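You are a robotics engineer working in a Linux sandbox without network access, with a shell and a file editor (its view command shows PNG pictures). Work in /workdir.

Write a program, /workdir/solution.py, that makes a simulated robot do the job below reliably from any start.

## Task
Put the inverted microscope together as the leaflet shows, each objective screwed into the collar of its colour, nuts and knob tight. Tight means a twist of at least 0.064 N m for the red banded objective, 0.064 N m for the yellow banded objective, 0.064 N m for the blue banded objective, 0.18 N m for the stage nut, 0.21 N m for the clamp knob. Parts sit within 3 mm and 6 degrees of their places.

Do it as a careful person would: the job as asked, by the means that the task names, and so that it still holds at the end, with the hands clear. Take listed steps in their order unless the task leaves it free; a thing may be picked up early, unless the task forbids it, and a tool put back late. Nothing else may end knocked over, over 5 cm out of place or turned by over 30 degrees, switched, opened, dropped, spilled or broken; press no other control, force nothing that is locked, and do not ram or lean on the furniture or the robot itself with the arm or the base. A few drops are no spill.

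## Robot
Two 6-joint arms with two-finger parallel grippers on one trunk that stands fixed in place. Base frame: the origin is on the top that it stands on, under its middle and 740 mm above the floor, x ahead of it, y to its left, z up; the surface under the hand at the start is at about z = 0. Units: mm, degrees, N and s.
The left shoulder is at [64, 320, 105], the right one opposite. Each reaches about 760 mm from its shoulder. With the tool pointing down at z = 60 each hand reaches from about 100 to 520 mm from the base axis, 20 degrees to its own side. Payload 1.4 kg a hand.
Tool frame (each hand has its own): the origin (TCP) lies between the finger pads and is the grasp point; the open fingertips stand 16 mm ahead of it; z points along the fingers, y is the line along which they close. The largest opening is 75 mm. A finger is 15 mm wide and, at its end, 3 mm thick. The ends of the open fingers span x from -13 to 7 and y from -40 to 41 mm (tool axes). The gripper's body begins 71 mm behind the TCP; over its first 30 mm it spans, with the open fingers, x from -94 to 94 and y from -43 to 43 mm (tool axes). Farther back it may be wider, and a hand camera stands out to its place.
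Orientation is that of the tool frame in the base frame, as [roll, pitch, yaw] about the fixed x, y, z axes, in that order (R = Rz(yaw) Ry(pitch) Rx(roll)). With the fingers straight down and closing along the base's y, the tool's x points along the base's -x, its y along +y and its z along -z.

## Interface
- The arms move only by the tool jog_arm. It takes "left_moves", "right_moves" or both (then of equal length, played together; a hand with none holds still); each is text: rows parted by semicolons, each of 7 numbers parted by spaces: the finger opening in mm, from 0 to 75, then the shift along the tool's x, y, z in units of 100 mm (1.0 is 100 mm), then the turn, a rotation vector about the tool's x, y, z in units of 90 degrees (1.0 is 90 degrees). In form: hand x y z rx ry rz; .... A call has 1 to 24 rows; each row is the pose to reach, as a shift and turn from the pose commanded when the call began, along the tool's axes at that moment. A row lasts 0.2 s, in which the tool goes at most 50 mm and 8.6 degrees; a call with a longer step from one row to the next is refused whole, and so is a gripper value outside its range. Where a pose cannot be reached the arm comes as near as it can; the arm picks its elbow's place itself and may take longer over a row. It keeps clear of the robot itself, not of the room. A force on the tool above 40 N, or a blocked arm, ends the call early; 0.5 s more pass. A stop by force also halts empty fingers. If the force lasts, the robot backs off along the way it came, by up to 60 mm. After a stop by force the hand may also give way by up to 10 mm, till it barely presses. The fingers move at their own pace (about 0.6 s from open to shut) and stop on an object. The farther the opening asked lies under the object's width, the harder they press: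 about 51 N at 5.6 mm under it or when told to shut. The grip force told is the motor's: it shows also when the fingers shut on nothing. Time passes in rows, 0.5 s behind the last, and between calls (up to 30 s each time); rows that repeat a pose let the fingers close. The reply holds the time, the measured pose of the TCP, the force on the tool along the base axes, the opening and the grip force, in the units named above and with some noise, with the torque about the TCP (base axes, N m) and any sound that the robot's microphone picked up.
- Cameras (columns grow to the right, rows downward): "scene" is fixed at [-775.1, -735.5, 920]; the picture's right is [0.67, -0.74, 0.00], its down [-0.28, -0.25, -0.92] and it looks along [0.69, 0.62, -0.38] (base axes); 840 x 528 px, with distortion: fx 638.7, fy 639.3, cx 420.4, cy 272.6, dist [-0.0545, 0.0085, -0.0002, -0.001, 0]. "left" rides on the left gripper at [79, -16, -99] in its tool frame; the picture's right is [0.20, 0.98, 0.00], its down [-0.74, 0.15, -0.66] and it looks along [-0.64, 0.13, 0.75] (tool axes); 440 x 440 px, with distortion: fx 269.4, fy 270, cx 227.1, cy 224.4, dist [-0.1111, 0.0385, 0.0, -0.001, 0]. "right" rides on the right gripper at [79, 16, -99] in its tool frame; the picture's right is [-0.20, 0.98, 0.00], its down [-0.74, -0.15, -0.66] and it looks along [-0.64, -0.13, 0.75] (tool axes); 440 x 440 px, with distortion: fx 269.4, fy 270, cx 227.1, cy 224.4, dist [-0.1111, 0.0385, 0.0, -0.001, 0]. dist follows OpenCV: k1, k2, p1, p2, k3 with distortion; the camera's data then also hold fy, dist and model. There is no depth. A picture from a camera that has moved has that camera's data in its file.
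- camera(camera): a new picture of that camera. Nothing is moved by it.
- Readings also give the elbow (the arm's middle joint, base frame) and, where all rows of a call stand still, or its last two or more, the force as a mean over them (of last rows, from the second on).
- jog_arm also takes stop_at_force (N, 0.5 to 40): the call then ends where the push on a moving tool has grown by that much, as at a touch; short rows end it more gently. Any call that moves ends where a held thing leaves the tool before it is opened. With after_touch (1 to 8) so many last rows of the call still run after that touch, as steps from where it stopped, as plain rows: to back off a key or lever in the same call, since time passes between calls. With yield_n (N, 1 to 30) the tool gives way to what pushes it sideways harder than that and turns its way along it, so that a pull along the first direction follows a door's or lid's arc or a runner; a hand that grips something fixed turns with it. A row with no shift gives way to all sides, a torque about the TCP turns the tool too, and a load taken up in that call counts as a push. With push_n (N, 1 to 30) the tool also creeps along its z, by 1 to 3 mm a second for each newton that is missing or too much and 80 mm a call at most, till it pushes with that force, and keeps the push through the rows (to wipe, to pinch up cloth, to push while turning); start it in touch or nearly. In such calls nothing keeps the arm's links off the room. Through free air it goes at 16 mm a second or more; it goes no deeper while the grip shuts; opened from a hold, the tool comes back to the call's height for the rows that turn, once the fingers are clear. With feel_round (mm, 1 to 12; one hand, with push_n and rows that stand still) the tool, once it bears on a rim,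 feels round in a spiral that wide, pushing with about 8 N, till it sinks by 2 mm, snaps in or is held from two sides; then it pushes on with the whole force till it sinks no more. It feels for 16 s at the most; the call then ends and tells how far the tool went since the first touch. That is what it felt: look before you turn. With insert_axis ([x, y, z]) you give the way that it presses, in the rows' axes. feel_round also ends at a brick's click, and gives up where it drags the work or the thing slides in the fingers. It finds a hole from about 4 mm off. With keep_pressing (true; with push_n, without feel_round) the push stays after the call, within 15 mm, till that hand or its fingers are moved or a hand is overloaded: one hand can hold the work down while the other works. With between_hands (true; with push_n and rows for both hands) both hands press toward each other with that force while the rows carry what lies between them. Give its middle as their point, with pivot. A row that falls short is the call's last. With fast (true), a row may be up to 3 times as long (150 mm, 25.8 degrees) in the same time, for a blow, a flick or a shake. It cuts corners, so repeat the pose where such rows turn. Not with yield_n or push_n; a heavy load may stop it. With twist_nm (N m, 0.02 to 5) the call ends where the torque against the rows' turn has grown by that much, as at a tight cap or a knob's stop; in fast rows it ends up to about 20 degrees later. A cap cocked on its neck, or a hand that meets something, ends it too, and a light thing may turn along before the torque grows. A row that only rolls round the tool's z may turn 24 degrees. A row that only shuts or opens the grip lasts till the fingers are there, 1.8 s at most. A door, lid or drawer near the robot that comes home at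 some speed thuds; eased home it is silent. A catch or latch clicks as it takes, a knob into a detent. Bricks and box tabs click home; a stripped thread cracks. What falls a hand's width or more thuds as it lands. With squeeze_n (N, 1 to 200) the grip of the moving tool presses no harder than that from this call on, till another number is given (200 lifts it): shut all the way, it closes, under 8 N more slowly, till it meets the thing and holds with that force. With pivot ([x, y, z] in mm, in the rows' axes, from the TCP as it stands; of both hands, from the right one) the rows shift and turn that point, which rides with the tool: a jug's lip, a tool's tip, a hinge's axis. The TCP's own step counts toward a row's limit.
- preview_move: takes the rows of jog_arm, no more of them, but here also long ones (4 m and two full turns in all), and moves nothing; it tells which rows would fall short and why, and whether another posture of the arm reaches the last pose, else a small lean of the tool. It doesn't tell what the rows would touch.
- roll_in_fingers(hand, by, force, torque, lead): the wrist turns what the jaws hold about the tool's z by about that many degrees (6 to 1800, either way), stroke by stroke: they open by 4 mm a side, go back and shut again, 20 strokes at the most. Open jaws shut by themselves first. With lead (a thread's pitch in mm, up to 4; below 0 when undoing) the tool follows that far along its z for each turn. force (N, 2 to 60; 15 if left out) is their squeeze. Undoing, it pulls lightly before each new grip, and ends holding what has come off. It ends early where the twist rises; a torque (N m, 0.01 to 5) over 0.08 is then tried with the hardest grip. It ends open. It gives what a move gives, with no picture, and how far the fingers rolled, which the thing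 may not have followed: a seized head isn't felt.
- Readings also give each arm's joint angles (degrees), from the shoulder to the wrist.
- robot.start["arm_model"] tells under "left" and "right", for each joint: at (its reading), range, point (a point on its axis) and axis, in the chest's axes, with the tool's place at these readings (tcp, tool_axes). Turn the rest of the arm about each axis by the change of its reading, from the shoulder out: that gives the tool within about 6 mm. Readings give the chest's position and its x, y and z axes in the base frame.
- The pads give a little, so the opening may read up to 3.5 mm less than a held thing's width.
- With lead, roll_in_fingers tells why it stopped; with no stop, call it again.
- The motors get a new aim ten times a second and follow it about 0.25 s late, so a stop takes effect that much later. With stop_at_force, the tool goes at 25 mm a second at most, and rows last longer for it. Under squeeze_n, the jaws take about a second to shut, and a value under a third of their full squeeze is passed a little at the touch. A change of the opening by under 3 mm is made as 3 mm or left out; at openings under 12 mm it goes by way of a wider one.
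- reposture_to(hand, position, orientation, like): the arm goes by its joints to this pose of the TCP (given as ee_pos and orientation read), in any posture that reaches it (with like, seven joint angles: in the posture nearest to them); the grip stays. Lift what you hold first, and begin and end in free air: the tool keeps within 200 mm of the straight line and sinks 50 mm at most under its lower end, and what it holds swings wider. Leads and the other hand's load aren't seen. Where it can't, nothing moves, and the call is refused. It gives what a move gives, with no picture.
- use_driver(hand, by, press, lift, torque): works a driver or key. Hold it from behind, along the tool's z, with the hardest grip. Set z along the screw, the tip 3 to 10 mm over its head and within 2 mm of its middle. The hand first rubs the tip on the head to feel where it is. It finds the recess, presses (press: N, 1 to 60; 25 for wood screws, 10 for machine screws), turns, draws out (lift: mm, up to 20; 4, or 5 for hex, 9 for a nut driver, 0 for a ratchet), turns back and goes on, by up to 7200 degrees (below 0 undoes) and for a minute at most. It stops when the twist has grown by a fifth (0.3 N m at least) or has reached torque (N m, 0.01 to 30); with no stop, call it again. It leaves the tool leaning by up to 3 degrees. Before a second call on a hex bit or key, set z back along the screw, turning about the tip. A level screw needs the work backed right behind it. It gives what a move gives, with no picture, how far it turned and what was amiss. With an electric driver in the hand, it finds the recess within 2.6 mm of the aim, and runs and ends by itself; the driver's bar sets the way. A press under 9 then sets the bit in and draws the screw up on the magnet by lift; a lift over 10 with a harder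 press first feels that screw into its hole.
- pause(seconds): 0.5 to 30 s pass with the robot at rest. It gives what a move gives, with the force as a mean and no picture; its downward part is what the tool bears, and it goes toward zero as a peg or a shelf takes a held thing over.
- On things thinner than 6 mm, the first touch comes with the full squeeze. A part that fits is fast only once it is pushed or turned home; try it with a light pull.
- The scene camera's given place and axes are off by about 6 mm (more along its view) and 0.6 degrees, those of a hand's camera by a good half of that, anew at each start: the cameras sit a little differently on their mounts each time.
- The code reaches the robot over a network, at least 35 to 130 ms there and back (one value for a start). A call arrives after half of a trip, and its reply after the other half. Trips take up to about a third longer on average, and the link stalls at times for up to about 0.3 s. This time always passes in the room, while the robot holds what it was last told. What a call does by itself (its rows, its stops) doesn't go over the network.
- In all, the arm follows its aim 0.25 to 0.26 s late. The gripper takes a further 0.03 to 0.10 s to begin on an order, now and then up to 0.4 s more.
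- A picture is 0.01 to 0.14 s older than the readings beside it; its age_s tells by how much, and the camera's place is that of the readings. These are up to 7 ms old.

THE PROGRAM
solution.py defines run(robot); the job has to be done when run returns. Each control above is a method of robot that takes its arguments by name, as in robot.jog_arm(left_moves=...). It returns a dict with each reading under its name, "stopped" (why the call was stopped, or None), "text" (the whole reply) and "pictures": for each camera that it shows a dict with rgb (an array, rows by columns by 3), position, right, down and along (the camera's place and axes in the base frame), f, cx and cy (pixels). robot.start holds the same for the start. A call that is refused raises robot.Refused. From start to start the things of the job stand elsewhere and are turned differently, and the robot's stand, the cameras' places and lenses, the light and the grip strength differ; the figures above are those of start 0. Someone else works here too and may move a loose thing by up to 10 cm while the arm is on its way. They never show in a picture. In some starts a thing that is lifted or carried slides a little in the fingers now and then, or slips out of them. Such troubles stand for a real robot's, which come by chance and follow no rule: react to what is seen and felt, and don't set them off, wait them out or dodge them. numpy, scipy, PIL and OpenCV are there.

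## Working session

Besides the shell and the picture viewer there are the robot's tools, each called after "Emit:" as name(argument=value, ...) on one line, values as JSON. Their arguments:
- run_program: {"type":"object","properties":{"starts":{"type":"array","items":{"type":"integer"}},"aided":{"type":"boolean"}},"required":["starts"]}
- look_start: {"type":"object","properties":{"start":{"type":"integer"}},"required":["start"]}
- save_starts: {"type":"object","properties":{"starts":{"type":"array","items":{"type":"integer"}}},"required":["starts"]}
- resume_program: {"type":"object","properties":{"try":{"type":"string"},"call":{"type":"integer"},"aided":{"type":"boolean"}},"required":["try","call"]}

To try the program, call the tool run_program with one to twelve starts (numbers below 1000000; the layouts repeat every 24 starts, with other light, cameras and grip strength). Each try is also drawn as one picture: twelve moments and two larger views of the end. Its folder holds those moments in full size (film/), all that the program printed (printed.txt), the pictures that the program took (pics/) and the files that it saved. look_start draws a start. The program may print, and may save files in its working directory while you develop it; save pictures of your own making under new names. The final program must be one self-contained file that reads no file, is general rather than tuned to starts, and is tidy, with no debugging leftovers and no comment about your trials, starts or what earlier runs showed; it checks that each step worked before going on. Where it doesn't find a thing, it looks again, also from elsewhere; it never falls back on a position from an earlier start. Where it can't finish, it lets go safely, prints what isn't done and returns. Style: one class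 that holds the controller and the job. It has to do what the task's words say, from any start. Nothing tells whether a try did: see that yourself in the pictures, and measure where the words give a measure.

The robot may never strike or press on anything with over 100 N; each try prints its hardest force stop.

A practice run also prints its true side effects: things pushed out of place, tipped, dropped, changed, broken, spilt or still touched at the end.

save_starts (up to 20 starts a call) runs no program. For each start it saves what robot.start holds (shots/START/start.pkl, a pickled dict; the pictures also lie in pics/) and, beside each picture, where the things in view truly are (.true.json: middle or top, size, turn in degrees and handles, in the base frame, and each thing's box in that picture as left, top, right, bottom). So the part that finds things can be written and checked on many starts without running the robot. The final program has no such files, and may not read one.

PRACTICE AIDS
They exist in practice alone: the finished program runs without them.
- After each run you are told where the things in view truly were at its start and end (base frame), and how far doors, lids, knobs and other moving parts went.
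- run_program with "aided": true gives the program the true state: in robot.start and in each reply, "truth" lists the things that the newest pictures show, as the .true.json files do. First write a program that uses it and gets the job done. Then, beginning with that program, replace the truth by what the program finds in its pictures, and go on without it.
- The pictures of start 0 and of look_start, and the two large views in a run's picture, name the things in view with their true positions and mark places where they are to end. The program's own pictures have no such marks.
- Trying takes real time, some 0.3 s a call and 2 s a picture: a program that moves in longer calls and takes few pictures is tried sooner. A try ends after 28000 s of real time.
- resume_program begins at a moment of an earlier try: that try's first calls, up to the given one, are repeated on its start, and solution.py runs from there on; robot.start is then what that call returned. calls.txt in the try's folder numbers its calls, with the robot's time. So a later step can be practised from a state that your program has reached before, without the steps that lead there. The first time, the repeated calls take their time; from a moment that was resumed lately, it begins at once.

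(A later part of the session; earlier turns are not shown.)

```bash
cd /workdir; ls; wc -l src/*.py solution.py; cat dev/resume.txt; cat dev/build.sh; ls runs | tail -20
```

```text
dev
pics
runs
shots
solution.py
src
src_026
src_032
src_035
start0
v
   571 src/a_head.py
   560 src/b_see.py
   253 src/c_move.py
   444 src/d_job.py
  1886 solution.py
  3714 total
/workdir/runs/035_start3/ck/139.pkl /workdir/dev/go3.py
/workdir/runs/035_start4/ck/523.pkl /workdir/dev/go4.py
/workdir/runs/035_start16/ck/460.pkl /workdir/dev/go4.py
/workdir/runs/035_start15/ck/482.pkl /workdir/dev/go4.py
#!/bin/sh
cd /workdir; cat src/[a-d]_*.py dev/tail.py > solution.py; python3 -c "import ast;ast.parse(open('solution.py').read())"
033_start7
033_start8
034_start0
034_start1
034_start2
034_start6
034_start7
034_start8
035_start11
035_start13
035_start15
035_start16
035_start17
035_start18
035_start19
035_start3
035_start4
035_start5
036_start3
037_start4
```

```bash
cd /workdir; cat src/d_job.py
```

```text
    # ------------------------------------------------------------ choosing grips

    def strain(self, arm, tools, axis, rise, gap, things):
        """How awkward each of some hand poses is, with its approach along an axis; infinite where impossible."""
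        poses = shift(axis, np.array([0, .3, 1]) * rise) @ tools[..., None, :, :]
        joints, spare = self.joints_for(arm, poses)
        spare, room = spare.min(-1), np.zeros(poses.shape[:-2])
        if (spare > 2).any():
            room[spare > 2] = self.room(arm, joints[spare > 2], gap, things, -8)
        room = np.minimum(room.min(-1), room[..., -1] - 6)
        cost = 40 / np.clip(spare, 2, 20) + 40 / np.clip(room, 1, 10) + abs(joints[..., 0, 4:]) @ [1 / 10, 1 / 30]
        return np.where(room > 1.2, cost + 12 * (arm.name == 'right'), np.inf)

    def others(self, *things):
        return [other for other in self.known() if not any(other is thing for thing in things)]

    def plan(self, thing, start, seat, clear=RISE, without=None):
        """The best arm and grip to take a part from one pose to another. The cost is infinite if there is none."""
        others, period, top = self.others(thing, without), PERIOD.get(thing.kind), 2 * MODELS[thing.kind].centre[2]
        seats = seat @ spin(Z, np.arange(0, 360, period or 15))
        plans = []
        for arm in self.arms:
            for x, y, tip, width, turns, handicap in GRIPS[thing.kind]:
                grips = grip_poses((x, y, tip), PITCHES[:, None], np.array(turns))
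                rise, gap = max(RISE, top + 15 - tip), min(width + 16, 75)
                taking = self.strain(arm, start @ grips, start[:3, 2], rise, gap, others)
                tools = seats @ grips[:, :None if period else 1, None]
                giving = self.strain(arm, tools, seat[:3, 2], clear, min(width + 10, 75), others)
                cost = taking[..., None] + giving + PITCHES[:, None, None] / 7 + handicap
                pitch, turn, which = np.unravel_index(cost.argmin(), cost.shape)
                plans.append(Record(cost=cost.min(), arm=arm, grip=grips[pitch, turn], width=width, gap=gap, rise=rise,
                                    seated=inverse(seat) @ tools[pitch, turn if period else 0, which], pitch=PITCHES[pitch]))
        return min(plans, key=lambda plan: plan.cost)

    def plan_strokes(self, thing):
        """The arm and grip for turning a screwed part, and the longest stroke that they allow."""
        x, y, tip, width, turns, _ = GRIPS[thing.kind][0]
        grips, place = grip_poses((x, y, tip), PITCHES[:, None], np.array(turns)), self.place_of(thing)
        plans = []
        for arm in self.arms:
            strain = self.strain(arm, place @ grips, Z, 25, width + 10, self.others(thing))
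            sweeps = np.array([np.roll(strain, k, -1) for k in range(15)])
            cost = np.maximum.accumulate(sweeps, 0) + (400 / (np.arange(15) - .9).clip(.1))[:, None, None] + PITCHES[:, None] / 7
            count, pitch, turn = np.unravel_index(cost.argmin(), cost.shape)
            plans.append(Record(cost=cost.min(), arm=arm, grip=grips[pitch, turn], width=width, gap=width + 10, rise=25,
                                stroke=15 * count, pitch=PITCHES[pitch]))
        return min(plans, key=lambda plan: plan.cost)

    def plan_tipping(self, thing, start):
        """The arm and grip for a fallen part that lean halfway toward where it is to be tipped."""
        x, y, tip, width, turns, _ = GRIPS[thing.kind][0]
        pitches, posture, gap = np.array([50, 45, -35, -40]), POSTURES[thing.kind], min(width + 16, 75)
        grips, plans = grip_poses((x, y, tip), pitches[:, None], np.array(turns)), []
        from_top = (inverse(posture.rest) @ grips)[..., 2, 2] < 0
        for arm in self.arms:
            cost = self.strain(arm, start @ grips, Z, RISE, gap, self.others(thing))
            cost[~from_top & (posture.nearer == thing.part)] = np.inf
            pitch, turn = np.unravel_index(cost.argmin(), cost.shape)
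            plans.append(Record(cost=cost.min(), arm=arm, grip=grips[pitch, turn], width=width, gap=gap, rise=RISE,
                                pitch=pitches[pitch]))
        return min(plans, key=lambda plan: plan.cost)

    def free_spots(self, thing, arm):
        """Poses for a part on free table in front of an arm, the roomiest first."""
        body, first = MODELS[thing.kind], -80 if arm.name == 'left' else -10
        heading, reach, turn = self.random.uniform((first, 200, 0), (80, 480, 360), (4000, 3)).T
        spots = arm.base @ spin(Z, heading) @ shift(X, reach) @ spin(Z, turn) @ pose(-body.centre * [1, 1, 0])
        points = carry(spots, cover(body, np.eye(4))[:, :3])
        room = np.minimum.reduce([self.distance_to(self.others(thing), points), norm(points[..., :2]) - 110,
                                  norm((points - arm.base[:3, 3])[..., :2]) - 130]).min(1)
        return spots[np.argsort(-room)[:(room > 25).sum()]]

    # ------------------------------------------------------------ picking up

    def confirm(self, arm, thing):
        """Look at a thing again, and give it up if it is not where it was."""
        before = self.place_of(thing)
        merit = self.look(arm).merit.get(id(thing), .5)
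        if merit < .45 and thing.frame is not None and thing.trust < 2:
            self.forget(thing)
        if norm((self.place_of(thing) - before)[:3, 3]) > 12:
            raise RuntimeError(f'the {thing.kind} has been moved')

    def reach_for(self, thing, plan):
        """Put the open fingers round a part."""
        arm = plan.arm
        self.give_way_to(arm)
        for count in range(9):
            if self.doubt(arm, self.place_of(thing) @ plan.grip, thing) < max(4, 2 * count - 2):
                break
            points = np.array([self.place_of(other)[:3, 3] for other in self.known()])
            self.vantage(arm, points, np.exp(-norm(points - self.place_of(thing)[:3, 3]) / 150))
        else:
            raise RuntimeError(f'the {arm.name} camera finds nothing to go by')
        arm.opening = plan.gap
        self.travel(arm, self.place_of(thing) @ shift(Z, plan.rise) @ plan.grip)
        arm.way_out = self.place_of(thing)[:3, 2]
        for height in (2, 0, 0):
            if height or norm(self.pad_offset(thing, plan)[:3]) > 1.6:
                if height:
                    self.confirm(arm, thing)
                arm.aim = arm.read
                if self.slide(arm, self.place_of(thing) @ shift(Z, height) @ plan.grip, stop_at_force=15):
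                    raise RuntimeError(f'the fingers met something beside the {thing.kind}')
                if height:
                    self.confirm(arm, thing)

    def pad_offset(self, thing, plan):
        """From the pads to where they should be on a part."""
        return untwist(inverse(self.tool(plan.arm) @ PAD) @ self.place_of(thing) @ plan.grip @ PAD)

    def take(self, thing, plan):
        arm = plan.arm
        self.log('plan', thing.kind, arm.name, 'cost', plan.cost, 'pitch', plan.pitch, 'width', plan.width, self.joints_for(arm, self.place_of(thing) @ plan.grip)[0].round())
        self.reach_for(thing, plan)
        self.set_fingers(arm, 0, SQUEEZE.get(thing.kind, 200))
        offset = self.pad_offset(thing, plan)
        self.log('gripped', arm.gap, plan.width, offset, self.robot.last[arm.name + '_gripper_force'])
        if not -5 - SQUASH.get(thing.kind, 0) < arm.gap - plan.width < 3:
            self.set_fingers(arm, plan.gap)
            raise RuntimeError(f'the fingers missed the {thing.kind}')
        in_hand = PAD @ twist(offset * [1, 0, 1, 0, 1, 0]) @ inverse(plan.grip @ PAD)
        self.put(thing, in_hand, (2, .3, .6, .7, 1.5, .7), arm, PAD @ spin(Y, plan.pitch))
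        arm.held, arm.width, thing.trust = thing, plan.width, 0
        arm.least_gap = plan.width - 6 - SQUASH.get(thing.kind, 0)
        self.back_off(arm, plan.rise)
        self.look(arm)
        thing.trust, thing.proven = 2, True
        self.log('in hand', self.pad_offset(thing, plan), arm.gap, arm.force)

    # ------------------------------------------------------------ putting on

    def seat_of(self, step):
        return self.place_of(self.fitted[step.host]) @ step.seat if step.host else step.seat

    def miss(self, thing, step):
        """A part's offset from its seat, leaving out turns that make no difference."""
        offset = inverse(self.seat_of(step)) @ self.place_of(thing)
        return untwist(offset @ spin(Z, -idle_turn(thing.kind, offset)))

    def hand_for(self, arm, step, height, plan=None):
        """The pose of a hand that holds its part at some height over the seat."""
        seat, in_hand = self.seat_of(step), inverse(self.tool(arm)) @ self.place_of(arm.held)
        offset = plan.seated @ in_hand if plan else inverse(seat) @ self.place_of(arm.held)
        return seat @ pose(height * Z, idle_turn(step.kind, offset) * Z) @ step.tilt @ inverse(in_hand)

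    def line_up(self, arm, step):
        """Bring a held part right over its seat, and look at both."""
        self.slide(arm, self.hand_for(arm, step, step.depth + 7), stop_at_force=15)
        self.look(arm)
        arm.aim = arm.aim @ twist(untwist(inverse(arm.aim) @ arm.read) / 2)
        self.log('lined', self.miss(arm.held, step))

    def insert(self, arm, step):
        """Lower a held part into its seat. Where it bears on a rim, lift it and try a little to the side."""
        thing = arm.held
        for attempt in range(14):
            self.line_up(arm, step)
            seat = self.seat_of(step)
            depthwise = unit(np.cross(np.cross(seat[:3, 2], (self.place_of(thing) - self.camera(arm))[:3, 3]), seat[:3, 2]))
            aside = seat[:3, :3] @ spin(Z, 137.5 * attempt)[:3, 0] * np.sqrt(max(attempt - 1, 0)) * .7
            aside = pose(aside + depthwise * (.6 * aside @ depthwise - UNDERSHOOT.get(thing.kind, 0)))
            self.slide(arm, aside @ self.hand_for(arm, step, step.depth + 2.5), .06, hold=1)
            self.log('  above', self.miss(thing, step), arm.force)
            arm.aim, idle = arm.read, arm.force
            self.creep(arm, aside @ self.hand_for(arm, step, step.depth - 4))
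            self.log('pecked', aside[:3, 3], self.miss(thing, step), arm.force)
            if self.miss(thing, step)[2] < step.depth - 1.8 and self.press_home(arm, step, aside, idle):
                return
            self.back_off(arm, step.depth + 7 - self.miss(thing, step)[2])
        raise RuntimeError(f'the {step.name} does not find its seat')

    def press_home(self, arm, step, aside, idle):
        """Push a part that has entered its seat on in short steps, until it is seen to be down.

        The hand gives way to side forces, and nothing that is wedged is forced.
        The long pillar, once it is well in, is left to slide home by its weight.
        """
        thing, axis = arm.held, self.seat_of(step)[:3, 2]
        for _ in range(int(step.depth / 3) + 8):
            push = (arm.force - idle) @ axis
            side = arm.force - idle - push * axis
            give = pose(unit(side) * np.clip(.3 * (norm(side) - 2), 0, 2.5))
            if self.miss(thing, step)[2] < step.rest + .5 or push > 9:
                merit, miss = self.look(arm).merit.get(id(thing), .5), self.miss(thing, step)
                self.log('seen', self.miss(thing, step))
                if merit < .3 or step.depth > 15 and miss[2] > step.depth - 8:
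                    break
                if miss[2] < step.rest + (1.7 if push < 25 else np.clip((step.depth - step.rest) / 2, 1.7, 3)):
                    return True
                if step.kind == 'lamp pillar':
                    return True
                if push > 25 or norm(miss[3:5]) > 4 and step.kind != 'eyecup':
                    break
            self.creep(arm, give @ aside @ self.hand_for(arm, step, max(self.miss(thing, step)[2] - 5, step.rest - 2)))
            self.log('pressed', self.miss(thing, step), arm.force - idle, untwist(inverse(arm.read) @ arm.aim))
        return False

    def place(self, thing, step, plan):
        """Carry a held part to its seat or to a spot on the table, and let go of it there."""
        arm = plan.arm
        self.travel(arm, self.hand_for(arm, step, step.clear, plan))
        self.look(arm)
        arm.aim, arm.way_out = arm.read, self.seat_of(step)[:3, 2]
        self.log('CK', step.name, 'brought')
        if step.host:
            self.insert(arm, step)
        else:
            self.line_up(arm, step)
            self.slide(arm, self.hand_for(arm, step, -2.5), .06, stop_at_force=15)
        self.settle(thing, step, step.rest, self.miss(thing, step)[5])
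        arm.held = None
        self.let_go(arm, plan.width, max(step.clear, 25))
        self.inspect(arm, thing, step, step.rest)

    def settle(self, thing, step, height, turn=0):
        """Take a part to rest in its seat, and allow for all under it having shifted."""
        seated, lean = step.seat @ pose(height * Z, turn * Z), LEAN.get(thing.kind, .25)
        self.put(thing, seated, (.25, .25, 1.2, lean, lean, 1.5) if step.host else ON_TABLE, self.fitted.get(step.host))
        for link in self.ancestry(thing.carrier):
            lean = LEAN.get(link.kind, .1) / 2
            self.loosen(link, (.15, .15, .3 * (link.carrier is not None), lean, lean, .1 + lean), link.frame)

    def let_go(self, arm, width, rise):
        self.slide(arm, self.tool(arm), hold=0)
        self.set_fingers(arm, width + 10)
        self.back_off(arm, rise)

    def inspect(self, arm, thing, step, height):
        """Look whether a part that was let go rests in its seat or nearby; in doubt, look from elsewhere too."""
        top = carry(self.seat_of(step), [MODELS[thing.kind].centre * [1, 1, 2]])
        for attempt in range(3):
            if attempt:
                self.vantage(arm, top, [1])
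                self.settle(thing, step, height)
            for spread in ((0, 0, max(3, step.depth / 5), 0, 0, 1) if step.host else (3, 3, 0, 0, 0, 3), (4, 4, 4, 4, 4, 2)):
                merit = self.look(arm, thing, spread).merit.get(id(thing), .4)
                if merit > .45 or thing.frame is None:
                    break
            self.log('inspected', thing.frame is not None and self.miss(thing, step), merit)
            if merit > .45 and (not step.host or self.sits(thing, step, height)):
                return
        if merit < .3 and not thing.tight:
            self.forget(thing)
            thing.fell = True
            raise RuntimeError(f'the {step.name} has left its seat')
        if step.host and not self.sits(thing, step, height):
            raise RuntimeError(f'the {step.name} does not sit well')

    def sits(self, thing, step, height):
        miss = self.miss(thing, step)
        return norm(miss[:2]) < 2.5 and miss[2] < max(height + 2.2, 3.2 * bool(step.twist)) and norm(miss[3:]) < 5.5

    # ------------------------------------------------------------ screwing

    def screw(self, thing, step):
        """Turn a part home, stroke by stroke, until the wrist measures well over the torque that makes it tight."""
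        plan = self.plan_strokes(thing)
        self.log('strokes', plan.arm.name, plan.cost, 'pitch', plan.pitch, 'stroke', plan.stroke)
        if not np.isfinite(plan.cost):
            raise RuntimeError(f'there is no room to turn the {step.name}')
        arm = plan.arm
        self.reach_for(thing, plan)
        height = self.miss(thing, step)[2]
        start = spin(Z, idle_turn(step.kind, inverse(self.seat_of(step)) @ self.place_of(thing))) @ plan.grip

        def sweep(begin, end, drop, **options):
            turns = np.linspace(begin, end, 3 + int(abs(end - begin) / 6))
            way = self.reading_for(arm, self.seat_of(step) @ shift(Z, height - drop) @ spin(Z, -turns) @ start)
            stopped = self.follow(arm, np.array([arm.aim, *way[1:]]), **options)
            offset = inverse(self.seat_of(step)) @ self.tool(arm) @ inverse(start)
            return stopped, (60 - idle_turn(step.kind, offset)) % 360 - 60

        total, enough = 0, step.twist + .15
        for count in range(int(600 * step.rest / step.lead / plan.stroke) + 5):
            arm.opening, far = plan.width - 4, height > 1.2 + step.lead * plan.stroke / 360
            stopped, turned = sweep(0, plan.stroke - 12, 1, pace=2 if far else 1.2, hold=0, fast=bool(far),
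                                    twist_nm=.6 * step.twist + (.15 if far else .05))
            total += turned
            self.log('stroke', count, round(total), height, (inverse(self.seat_of(step)) @ self.tool(arm) @ inverse(start))[:3, 3], arm.force, arm.torque[2], arm.gap)
            if arm.gap < plan.width - 3.3:
                raise RuntimeError(f'the fingers missed the {step.name}')
            if stopped:
                arm.opening, nudge, torques = 0, 1.2 + 14 * step.twist, [0]
                for angle in np.arange(turned, min(turned + 11 * nudge, plan.stroke), nudge):
                    turned = sweep(angle, angle + nudge, 0, hold=2)[1]
                    torques = [torques[-1], arm.torque[2]]
                    self.log('   tighten', turned, arm.torque)
                    if (sum(torques) + min(torques)) / 3 > enough:
                        self.log('CK', step.name, 'tight')
                        self.let_go(arm, plan.width, 25)
                        thing.tight = True
                        return self.inspect(arm, thing, step, 0)
                enough = max(enough - .02 * (not far), step.twist + .08)
            drop = min(step.lead * turned / 360, max(height, 0))
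            height -= drop
            thing.frame = thing.frame @ shift(Z, -drop)
            arm.opening = plan.width + 10
            sweep(turned, 0, 0, pace=2.4, hold=1, fast=True)
            if count % 3 == 2:
                self.loosen(thing, (0, 0, 1, 0, 0, 0), thing.frame)
                self.look(arm)
                arm.aim, height = arm.read, self.miss(thing, step)[2]
                self.log('  seen', self.miss(thing, step))
        raise RuntimeError(f'the {step.name} does not come tight')

    # ------------------------------------------------------------ the whole job

    def move_aside(self, thing, planner, limit=np.inf):
        """Move a part to the free spot from which a planner finds it easiest to go on, if that costs less than a limit."""
        here, spots = self.place_of(thing), self.free_spots(thing, self.arms[0])[:180:3]
        onward = np.array([planner(spot).cost for spot in spots])
        plans = {i: self.plan(thing, here, spots[i]) for i in np.argsort(onward)[:16] if onward[i] < limit - 10}
        best = min(plans, key=lambda i: plans[i].cost + 2 * onward[i], default=None)
        if best is None or plans[best].cost >= limit:
            return False
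        self.log('relay', thing.kind, untwist(spots[best]), limit, onward[best])
        self.take(thing, plans[best])
        self.place(thing, table_step(thing.kind, spots[best]), plans[best])
        self.log('CK', thing.kind, 'relayed')
        return True

    def make_room(self, thing):
        """Move aside the loose neighbour that is most in the way of a part's grips. Tells whether there was one."""
        def apart(other):
            return self.distance_to([other], carry(here, [MODELS[thing.kind].centre]))[0]

        here = self.place_of(thing)
        loose = [other for other in self.others(thing) if other.carrier is None and other.kind in GRIPS and apart(other) < 120]
        loose.sort(key=lambda other: (np.isinf(self.plan(thing, here, here, without=other).cost), apart(other)))
        return any(self.move_aside(other, lambda start: self.plan(other, start, start)) for other in loose)

    def relay(self, thing, planner):
        """The plan that a planner makes for a part. If that is awkward, the part or its neighbours are first moved."""
        for _ in range(4):
            plan = planner(self.place_of(thing))
            if plan.cost > 60 and self.move_aside(thing, planner, plan.cost):
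                plan = planner(self.place_of(thing))
            if np.isfinite(plan.cost):
                return plan
            here = self.place_of(thing)
            if np.isinf(self.plan(thing, here, here).cost) and not self.make_room(thing):
                break
        raise RuntimeError(f'there is no grip for the {thing.kind}')

    def stand_up(self, thing):
        """Tip a fallen part by a quarter turn toward upright, and put it on the table again."""
        plan = self.relay(thing, lambda start: self.plan_tipping(thing, start))
        self.take(thing, plan)
        part = inverse(self.tool(plan.arm)) @ self.place_of(thing) @ POSTURES[thing.kind].rest
        thing.kind = POSTURES[thing.kind].nearer
        frames = part @ spin(Z, [0] if thing.kind == thing.part else np.arange(360)) @ inverse(POSTURES[thing.kind].rest)
        self.put(thing, frames[frames[:, 2, 2].argmin()], (1, .3, 1, .7, 2, .7), plan.arm, PAD)
        self.set_down(plan.arm)
        self.log('CK', thing.kind, 'tipped')

    def fit(self, step):
        """Do one step of the leaflet, going on from wherever its part is now."""
        def candidates():
            return [thing for thing in self.known(step.kind) if not any(thing is done for done in self.fitted.values())]

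        for count in range(25):
            settled = all(thing.frame is not None for thing in self.things) and any(thing.trust > 0 for thing in candidates())
            if candidates() and self.known('stand') and (settled or count > 4):
                break
            for thing in self.things:
                thing.fell |= thing.frame is None and count > 5
            self.explore()
        if not candidates():
            raise RuntimeError(f'the {step.name} cannot be found')
        thing = max(candidates(), key=lambda thing: (thing.carrier is not None, thing.trust, thing.kind == thing.part))
        while thing.kind != thing.part:
            self.stand_up(thing)
        if not (thing.tight or self.sits(thing, step, step.rest)):
            plan = self.relay(thing, lambda start: self.plan(thing, start, self.seat_of(step), step.clear))
            self.take(thing, plan)
            self.place(thing, step, plan)
        if step.twist:
            self.log('CK', step.name, 'on thread')
            self.screw(thing, step)
        self.fitted[step.name] = thing
        self.log('CK', step.name, 'done')

    def set_down(self, arm):
        """Put a held part on a near and roomy spot that its grip allows, as level as it allows."""
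        thing, others = arm.held, self.others(arm.held)
        spots, grip = self.free_spots(thing, arm)[:600], inverse(self.place_of(thing)) @ self.tool(arm)
        crowding = 800 / self.distance_to(others, carry(spots, cover(MODELS[thing.kind], np.eye(4))[:, :3])).min(1)
        for angle in sorted(range(-60, 61, 5), key=abs):
            step, tilt = table_step(thing.kind, None), pose(turn=angle * grip[:3, 1])
            step.tilt = shift(Z, max(0, -cover(MODELS[thing.kind], tilt)[:, 2].min())) @ tilt
            tools = spots @ step.tilt @ grip
            cost = self.strain(arm, tools, Z, RISE, arm.width + 10, others)
            if np.isfinite(cost).any():
                cost += 200 / np.clip(self.room(arm, self.joints_for(arm, tools)[0], arm.width + 10, others, -99), 1, 40)
                step.seat = spots[np.argmin(cost + crowding + norm(tools[:, :3, 3] - self.tool(arm)[:3, 3]) / 30)]
                self.log('set down', angle, cost.min())
                return self.place(thing, step, Record(arm=arm, width=arm.width, seated=grip))
        raise RuntimeError(f'there is no place to put the {thing.kind} down')

    def recover(self):
        """Get both hands empty and into free air."""
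        self.note(self.robot.pause(seconds=1))
        for arm in self.arms:
            arm.aim = arm.read
            self.check_load(arm)
            if not arm.held and not arm.parked:
                self.set_fingers(arm, max(arm.opening, arm.gap + 10 * (arm.opening < arm.gap)))
            if arm.way_out is not None:
                self.back_off(arm, 30)
            if arm.held:
                self.set_down(arm)

    def persist(self, action, *arguments, tries=8):
        """Do something, recovering from mishaps between tries. Tells whether it was done."""
        for attempt in range(tries):
            try:
                if attempt:
                    self.recover()
                action(*arguments)
                return True
            except (RuntimeError, ValueError, self.robot.Refused) as trouble:
                self.log('CK', 'TROUBLE', trouble)
                print(f'Trouble: {trouble}.')
        return False

    def withdraw(self):
        for arm in self.arms:
            self.park(arm)

    def assemble(self):
        if self.fitted or self.persist(self.survey):
            for step in STEPS:
                if step.name not in self.fitted and not self.persist(self.fit, step):
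                    break
        self.persist(self.recover, tries=2)
        self.persist(self.withdraw)
        undone = [step.name for step in STEPS if step.name not in self.fitted]
        print('Not done: ' + ', '.join(undone) + '.' if undone else 'The microscope is put together.')


def run(robot):
    Assembler(robot).assemble()
```

```bash
cd /workdir; cat src/a_head.py | head -330
```

```text
"""Puts the inverted microscope together as its leaflet shows.

The hand cameras are matched against models of the stand, the parts and the
fingers. One Kalman filter turns those matches into the poses of all things and
into the errors of both arms, so every picture also improves the calibration.
Lengths are in mm and angles in degrees; poses are 4 x 4 matrices.
"""
from types import SimpleNamespace as Record

import cv2
import numpy as np
from scipy.sparse.csgraph import shortest_path
from scipy.spatial import cKDTree
from scipy.spatial.transform import Rotation

X, Y, Z = np.eye(3)


# ---------------------------------------------------------------- poses

def pose(place=(0, 0, 0), turn=(0, 0, 0)):
    """Pose from a position and a rotation vector; both may be stacks."""
    place, turn = np.broadcast_arrays(np.asarray(place, float), np.asarray(turn, float))
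    out = np.zeros(place.shape[:-1] + (4, 4))
    out[..., :3, :3] = Rotation.from_rotvec(np.radians(turn).reshape(-1, 3)).as_matrix().reshape(place.shape + (3,))
    out[..., :3, 3] = place
    out[..., 3, 3] = 1
    return out


def spin(axis, angle):
    return pose(turn=np.multiply.outer(angle, axis))


def shift(axis, length):
    return pose(np.multiply.outer(length, axis))


def twist(six):
    return pose(six[..., :3], six[..., 3:])


def untwist(frame):
    turn = Rotation.from_matrix(frame[..., :3, :3].reshape(-1, 3, 3)).as_rotvec(degrees=True)
    return np.concatenate([frame[..., :3, 3], turn.reshape(frame.shape[:-2] + (3,))], -1)


def inverse(frame):
    return np.linalg.inv(frame)


def carry(frame, points):
    """Points given in a frame, expressed in the frame's parent."""
    return np.asarray(points, float) @ np.swapaxes(frame[..., :3, :3], -1, -2) + frame[..., None, :3, 3]


def norm(vectors):
    return np.linalg.norm(vectors, axis=-1)


def unit(vectors):
    return vectors / np.maximum(norm(vectors), 1e-9)[..., None]


def screws(frame):
    """World motions (velocity at the origin, turn) for 1 mm or 1 degree along each axis of a frame."""
    axes = frame[:3, :3]
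    return np.block([[axes, np.cross(frame[:3, 3], np.radians(axes).T).T], [0 * axes, np.radians(axes)]])


def grid(*ranges):
    return np.stack(np.meshgrid(*ranges, indexing='ij'), -1).reshape(-1, len(ranges))


# ---------------------------------------------------------------- models

# Colour of each material against the table's: log red/green, log blue/green and
# log brightness, then the spread of the hue and of the brightness.
COLOURS = np.array([
    [0., 0., -.05, .05, .35],
    [.02, -.01, -.05, .07, .55],
    [.06, -.08, 0., .045, .5],
    [.02, 0., -1.25, .12, .45],
    [.9, -.06, -.7, .4, .6],
    [.22, -1.1, -.1, .45, .6],
    [-.45, .5, -.5, .27, .6],
    [.27, -.85, -.2, .35, .85],
    [-.65, -.48, -.7, .3, .7],
    [-.9, .02, -.55, .3, .5],
    [.48, .05, -.2, .22, .6],
    [.04, -.05, .35, .05, .4]])
TABLE, STEEL, CREAM, BLACK, RED, YELLOW, BLUE, BRASS, GREEN, TEAL, PINK, PAPER = range(len(COLOURS))
SOFT = 'no sharp edge'


def lathe(*profile, frame=np.eye(4), solid=True):
    """A turned body. The profile runs up its outside and down its inside: (radius, height, material onward)."""
    origin, (across, along, axis) = frame[:3, 3], frame[:3, :3].T
    cones = [[*origin, *axis, *a[:2], *b[:2], a[2]] for a, b in zip(profile, profile[1:])]
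    arcs = [[*origin + axis * z, *across * r, *along * r] for r, z, *rest in profile if r and SOFT not in rest]
    radii, heights = np.array([point[:2] for point in profile]).T
    middle = frame @ shift(Z, (heights.max() + heights.min()) / 2)
    return dict(cones=cones, arcs=arcs, solids=[[*inverse(middle)[:3].flat, radii.max(), 0, np.ptp(heights) / 2]] * solid)


def corners(x0, x1, y, z):
    return np.array([(x0, -y, z), (x1, -y, z), (x1, y, z), (x0, y, z)], float)


def band(first, second, material, edges=''):
    """Four faces between two rings of corners, with edges on the first ring (a), the second (b) or between (c)."""
    a, b = np.roll(first, -1, 0), np.roll(second, -1, 0)
    ends = dict(a=np.c_[first, a], b=np.c_[second, b], c=np.c_[first, second])
    return dict(quads=np.c_[first, a, b, second, [material] * 4], lines=[line for key in edges for line in ends[key]])


def block(x0, x1, y, z0, z1, material, edges='abc', hole=None, solid=True):
    """A box, with an upright rectangular hole (half length, half width) if one is given."""
    top, x = corners(x0, x1, y, z1), (x0 + x1) / 2
    dx, dy = hole or (0, 0)
    mouth = corners(x - dx, x + dx, dy, z1)
    pieces = [band(corners(x0, x1, y, z0), top, material, edges), band(top, mouth, material, 'b' * bool(hole))]
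    if hole:
        pieces.append(band(mouth, corners(x - dx, x + dx, dy, z0), material))
    box = [*pose((-x, 0, -(z0 + z1) / 2))[:3].flat, (x1 - x0) / 2, y, (z1 - z0) / 2]
    return merged(*pieces, dict(solids=[box] * solid))


def merged(*pieces):
    widths = dict(cones=11, quads=13, arcs=9, lines=6, solids=15)
    return {key: np.array([row for piece in pieces for row in piece.get(key, ())], float).reshape(-1, width)
            for key, width in widths.items()}


def model(*pieces):
    """Faces (cones, quads), edges (arcs, lines), solids to keep clear of, and a ball round it all."""
    body = Record(**merged(*pieces))
    ends = np.r_[body.cones[:, [0, 1, 2, 3, 4, 5, 6, 7]], body.cones[:, [0, 1, 2, 3, 4, 5, 8, 9]]]
    points = np.r_[ends[:, :3] + ends[:, 3:6] * ends[:, 7:], body.quads[:, :12].reshape(-1, 3)]
    reach = np.r_[ends[:, 6], np.zeros(4 * len(body.quads))]
    body.centre = (points.min(0) + points.max(0)) / 2
    body.radius = (norm(points - body.centre) + reach).max()
    return body


def moved(body, frame):
    """A model after a rigid move."""
    def turned(rows, offset=0):
        return (rows.reshape(-1, 3) @ frame[:3, :3].T + offset).reshape(rows.shape)

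    cones, quads, arcs, solids, origin = body.cones, body.quads, body.arcs, body.solids, frame[:3, 3]
    return model(dict(cones=np.c_[turned(cones[:, :3], origin), turned(cones[:, 3:6]), cones[:, 6:]],
                      quads=np.c_[turned(quads[:, :12], origin), quads[:, 12:]],
                      arcs=np.c_[turned(arcs[:, :3], origin), turned(arcs[:, 3:])], lines=turned(body.lines, origin),
                      solids=np.c_[(solids[:, :12].reshape(-1, 3, 4) @ inverse(frame)).reshape(-1, 12), solids[:, 12:]]))


def edge_points(body, eye, density):
    """Points, tangents and curve numbers of a model's edges and outlines, about `density` to a radian of view."""
    walls = body.cones[body.cones[:, 9] > body.cones[:, 7]]
    origin, axis, (r0, z0, r1, z1) = walls[:, :3], walls[:, 3:6], walls[:, 6:10].T[..., None]
    height = ((eye - origin) * axis).sum(1, keepdims=True)
    toward = eye - origin - axis * height
    cos = np.clip((r0 + (r1 - r0) * (height - z0) / (z1 - z0)) / (norm(toward)[:, None] + 1e-6), -1, 1)
    lines = [body.lines]
    for side in (1, -1):
        out = unit(toward) * cos + side * np.cross(axis, unit(toward)) * np.sqrt(1 - cos ** 2)
        lines.append(np.c_[origin + axis * z0 + out * r0, origin + axis * z1 + out * r1][abs(cos[:, 0]) < .99])
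    lines = np.vstack(lines)
    curves = np.r_[body.arcs, np.c_[lines[:, :3], lines[:, 3:] - lines[:, :3], 0 * lines[:, :3]]]
    is_arc = np.arange(len(curves)) < len(body.arcs)
    length = norm(curves[:, 3:6]) * np.where(is_arc, 2 * np.pi, 1)
    counts = np.clip(np.round(length * density / norm(curves[:, :3] - eye)), 0, 70).astype(int)
    curve = np.repeat(np.arange(len(curves)), counts)
    t = ((np.arange(len(curve)) - (np.cumsum(counts) - counts)[curve] + .5) / counts[curve])[:, None]
    start, u, v = np.split(curves[curve], 3, axis=1)
    cos, sin, is_arc = np.cos(2 * np.pi * t), np.sin(2 * np.pi * t), is_arc[curve, None]
    return start + np.where(is_arc, u * cos + v * sin, u * t), unit(np.where(is_arc, v * cos - u * sin, u)), curve


def hits(body, eye, rays):
    """Distance to the first face of a model along each ray, and that face's material."""
    with np.errstate(all='ignore'):
        axis, offset, (r0, z0, r1, z1) = body.cones[:, 3:6], eye - body.cones[:, :3], body.cones[:, 6:10].T
        height, climb = (offset * axis).sum(1), rays @ axis.T
        ee, ed, dd = (offset ** 2).sum(1) - height ** 2, rays @ offset.T - climb * height, 1 - climb ** 2
        slope = (r1 - r0) / (z1 - z0)
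        radius = r0 + slope * (height - z0)
        a, b = dd - (slope * climb) ** 2, ed - radius * slope * climb
        root = np.sqrt(b * b - a * (ee - radius ** 2) - .05 * abs(a))
        flat = (z0 - height) / climb
        r = np.sqrt(ee + 2 * flat * ed + flat ** 2 * dd)
        cones = np.where((z0 == z1) & ((r - r0) * (r - r1) <= 0) & (flat > 0), flat, np.inf)
        for t in ((-b - root) / a, (root - b) / a):
            z = height + t * climb
            cones = np.where(((z - z0) * (z - z1) <= 0) & (t > 0) & (t < cones), t, cones)
        quad = body.quads[:, :12].reshape(-1, 4, 3) - eye
        normal = np.cross(quad[:, 2] - quad[:, 0], quad[:, 3] - quad[:, 1])
        t = (quad[:, 0] * normal).sum(1) / (rays @ normal.T)
        side = [rays @ np.cross(quad[:, i - 1], quad[:, i]).T for i in range(4)]
        within = (np.minimum.reduce(side) >= -1e-6) | (np.maximum.reduce(side) <= 1e-6)
        depths = np.c_[cones, np.where(within & (t > 0), t, np.inf)]
    return depths.min(1), np.r_[body.cones[:, 10], body.quads[:, 12]].astype(int)[depths.argmin(1)]


TUBES = [pose((-138.9, y, 121.5), -25 * Y) for y in (32, -32)]
STUDS = [(-67.5, 62), (67.5, -62)]
LAMP_RING = shift(X, -112.5)
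COLLARS = {RED: spin(Z, 180) @ shift(X, 28), YELLOW: spin(Z, 60) @ shift(X, 28), BLUE: spin(Z, -60) @ shift(X, 28)}


def stand_model():
    """The stand, seen from the middle of its four posts; x points from the eyepiece tubes to the pillar's socket."""
    pieces = [block(-155.1, 140.7, 75, 0, 44, CREAM, ''), block(-149.1, 134.7, 69, 44, 50, CREAM, ''),
              lathe((19.85, 50, STEEL, SOFT), (19.85, 52.2, STEEL), (0, 52.2), frame=shift(X, 28)),
              block(22, 34, 4, 52, 62.3, STEEL), block(90.8, 134.4, 25.8, 50, 99.8, CREAM, hole=(13.15, 16.16)),
              block(-150, -97, 59.6, 50, 77, CREAM, ''), block(-106, -97, 59.6, 77, 106, CREAM, ''),
              band(corners(-150, -97, 59.6, 77), corners(-98, -97, 59.6, 107), CREAM)]
    for side, x, tube in zip((1, -1), (-149.1, 134.7), TUBES):
        rounding = dict(solid=False)
        pieces += [
            lathe((6, -147, CREAM, SOFT), (6, 132, SOFT), frame=pose((0, 69 * side, 44), 90 * Y), **rounding),
            lathe((6, -67, CREAM, SOFT), (6, 67, SOFT), frame=pose((x, 0, 44), 90 * X), **rounding),
            lathe((14.86, -31.7, BLACK), (14.86, 0, BLACK), (11.7, 0, BLACK), (11.7, -25, BLACK, SOFT), (0, -25), frame=tube),
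            lathe((18.9, 75, BLACK), (18.9, 87.2, BLACK), (0, 87.2), frame=pose((-67.6, 0, 28), -90 * side * X)),
            dict(lines=[(-140, 75.2 * side, z, 125, 75.2 * side, z) for z in (8, 10.9)])]
    pieces += [lathe((6.95, 50, STEEL), (6.95, 110, STEEL), (0, 110), frame=pose((x, y, 0)))
               for x in (67.5, -67.5) for y in (62, -62)]
    pieces += [lathe((3, 110, STEEL, SOFT), (3, 131.3, STEEL, SOFT), (0, 132), frame=pose((x, y, 0))) for x, y in STUDS]
    return model(*pieces)


def finger_model(side):
    """One finger in the tool's axes, with its pad at y = 0."""
    def ring(z, far, thick):
        return np.array([(6.6, 0, z), (6.6, side * thick, z), (far, side * thick, z), (far, side * (8 - z) / 18, z)])

    rings = [ring(15.5, -3.5, 2.3), ring(-12.5, -28.7, 7.1), ring(-56, -68.3, 25.3), ring(-64, -75, 25.3)]
    lines = np.array([(6.6, 2.92, 12, 6.6, 6.68, -9), (6.9, 8.37, -16, 6.6, 23.71, -52),
                      (-10.05, -.29, 8, -58.22, 2.77, -45)])
    return model(*[band(a, b, BLACK) for a, b in zip(rings, rings[1:])], dict(lines=lines * ([1, side, 1] * 2)))


def objective_model(height, colour):
    return model(lathe((8.2, 0, BRASS), (8.2, 5, STEEL, SOFT), (11.3, 5, STEEL), (11.2, height - 14, colour),
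                       (11.2, height - 8, STEEL), (11.2, height - 7.2, STEEL, SOFT), (4.9, height, STEEL),
                       (2.7, height, BLACK), (0, height)))


def nut_model(radius, height, material):
    ribs = radius + .38
    return model(lathe((radius - 6, 0, material), (radius - 6, 4, material, SOFT), (radius, 4, material),
                       (ribs, 4.8, material, SOFT), (ribs, height - .8, material, SOFT), (radius, height, material),
                       (3, height, BLACK), (0, height)))


def leaflet_model():
    """The board on its easel, with the dark patch of its last drawing. It leans back along x."""
    board = shift(Z, 4.4) @ spin(Y, -60)
    sheet, patch = carry(board, corners(0, 302, 210.3, 0)), carry(board @ shift(Y, -146.5), corners(20, 72.2, 27.3, .9))
    return model(dict(quads=[[*sheet.flat, PAPER], [*patch.flat, BLACK]],
                      lines=np.r_[np.c_[sheet, np.roll(sheet, 1, 0)], np.c_[patch, np.roll(patch, 1, 0)]],
                      solids=[[*inverse(board @ pose((151, 0, -20)))[:3].flat, 158, 218, 25],
                              [*pose((-110, 0, -20))[:3].flat, 90, 210, 20]]))


FINGERS = [finger_model(1), finger_model(-1)]
PALM = model(block(-94, 8, 70, -110, -62, BLACK, ''), band(corners(-94, 8, 70, -62), corners(-94, 8, 0, -62), BLACK))
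MODELS = {
    'stand': stand_model(),
    'leaflet': leaflet_model(),
    'nosepiece': model(
        lathe((42.75, 0, STEEL), (42.75, 6.1, STEEL), (0, 6.1)),
        lathe((10.6, 6.1, BLACK), (10.6, 25, BLACK), (0, 25)),
        *[lathe((14.2, 6.1, colour), (14.2, 12.75, colour), (9.24, 12.75, colour), (9.24, 6.1), frame=frame)
          for colour, frame in COLLARS.items()]),
    'red objective': objective_model(33, RED),
    'yellow objective': objective_model(39, YELLOW),
    'blue objective': objective_model(45, BLUE),
    'stage plate': model(
        band(corners(-80, 80, 75, 0), corners(-80, 80, 75, 10), BLACK, 'abc'),
        band(corners(-80, 80, 75, 10), corners(-30, 30, 30, 10), BLACK),
        lathe((45, 10, BLACK, SOFT), (24.3, 10, BLACK), (22, 7, BLACK, SOFT), (22, 0), solid=False),
        *[lathe((3.6, 10, BLACK), (3.6, 0, SOFT), frame=pose((x, y, 0)), solid=False) for x, y in STUDS],
        dict(solids=block(-80, 80, 75, 0, 10, BLACK)['solids'])),
    'stage nut': nut_model(13, 14, BRASS),
    'dish ring': model(lathe((21.6, 0, STEEL), (21.6, 7, STEEL, SOFT), (29, 7, STEEL), (29, 17, STEEL), (18.8, 17, STEEL),
                             (18, 12, STEEL, SOFT), (13.85, 12, STEEL), (13.85, 0))),
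    'culture dish': model(lathe((17.6, 1.2, PINK), (17.6, 6.1, PINK), (0, 6.1)),
                          dict(solids=lathe((17.5, 0, PINK), (17.5, 13))['solids'])),
    'lamp pillar': model(block(-13, 13, 16, 0, 146, CREAM), block(-8.05, 8.05, 11, 146, 165.4, STEEL),
                         band(corners(-8.05, 8.05, 11, 165.4), corners(-6.6, 6.6, 9.5, 166.9), STEEL, 'b'),
                         band(corners(-6.6, 6.6, 9.5, 166.9), corners(0, 0, 0, 166.9), STEEL),
                         lathe((3, 166.9, STEEL, SOFT), (3, 180.3, STEEL, SOFT), (0, 181))),
    'lamp arm': model(lathe((26, 0, CREAM), (26, 16.3, CREAM), (15.7, 16.3, CREAM), (15.7, 0), frame=LAMP_RING),
                      block(-89, -17.85, 11.3, .6, 15.9, CREAM, 'ab'),
                      block(-17.85, 17.85, 19.7, 0, 22, CREAM, hole=(8.2, 11.2))),
    'clamp knob': nut_model(16, 16, BLACK),
    'condenser': model(lathe((11.7, 0, BLACK), (14.75, 3.8, BLACK, SOFT), (14.75, 7.4, STEEL), (14.75, 10.75, BLACK),
                             (14.75, 36.2, BLACK, SOFT), (19.85, 36.2, BLACK), (19.85, 48, BLACK), (16.3, 48, BLACK),
                             (16.3, 42.3, BLACK, SOFT), (10.75, 42.3, STEEL), (0, 42.3))),
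    'light filter': model(lathe((15.35, 0, GREEN), (15.85, 1, GREEN, SOFT), (15.85, 12.5, GREEN, SOFT),
                                (15.5, 13.4, GREEN), (12.8, 13.9, GREEN), (0, 13.9))),
    'lamp housing': model(lathe((24.75, 0, TEAL), (24.75, 43.8, TEAL), (18.9, 50, TEAL), (0, 50))),
    'eyepiece': model(lathe((11.3, 0, STEEL), (11.3, 22, BLACK, SOFT), (14.9, 22, BLACK), (14.9, 32.2, STEEL),
                            (14.9, 34.6, BLACK), (14.9, 44, BLACK), (12.4, 44, BLACK, SOFT), (12.4, 53, BLACK, SOFT),
                            (11.6, 54, BLACK), (7.9, 54, STEEL), (0, 54))),
    'eyecup': model(lathe((16.4, 0, BLACK), (16.4, 12, BLACK, SOFT), (19, 14.4, BLACK), (19, 20, BLACK),
                          (15.5, 20, BLACK, SOFT), (14.3, 18.2, BLACK), (13, 12, BLACK, SOFT), (13, .7))),
}


# ---------------------------------------------------------------- the arms

# Each joint's place in the frame before it, and its axis: heading, shoulder,
# elbow, wrist pitch, wrist side, roll.
JOINTS = [((0, 0, 0), Z), ((20, 0, 105), Y), ((0, 0, 264), Y), ((-60, 0, 245), Y), ((0, 0, 74), -X), ((0, 0, 0), Z)]
TOOL = pose((44, 0, 165.9))
LIMITS = np.array([(-140, 140), (-86, 116), (5, 172), (-86, 86), (-85, 85), (-115, 115)])
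MIDDLE = np.array([0, 20, 90, 60, 0, 0])

# An arm's errors, as slices of its share of the filter's state: a small shift
# and turn ahead of each joint and of the tool, each joint's gain, bend and
# sag, the camera's mount, each joint's play, and the drift that none of these explain.
LINKS = slice(0, 42)
GAIN, BEND, SAG, MOUNT, PLAY, DRIFT = (slice(first, first + 6) for first in range(42, 78, 6))
ARM_SPREAD = np.r_[
    [0] * 6, (.5, .5, .5, .15, 2, .15), (.5, .5, .5, .15, 2, .15), (.5, .5, .5, .15, 2, .15),
    (.5, .5, .5, 2, .15, .15), (.5, .5, .5, .15, .15, 2), (.5, .5, .5, .15, .15, .15),
    [1.] * 6, [.3] * 6, (0, .3, .3, .3, 0, 0), (3, 3, 4, .25, .25, .25),
```

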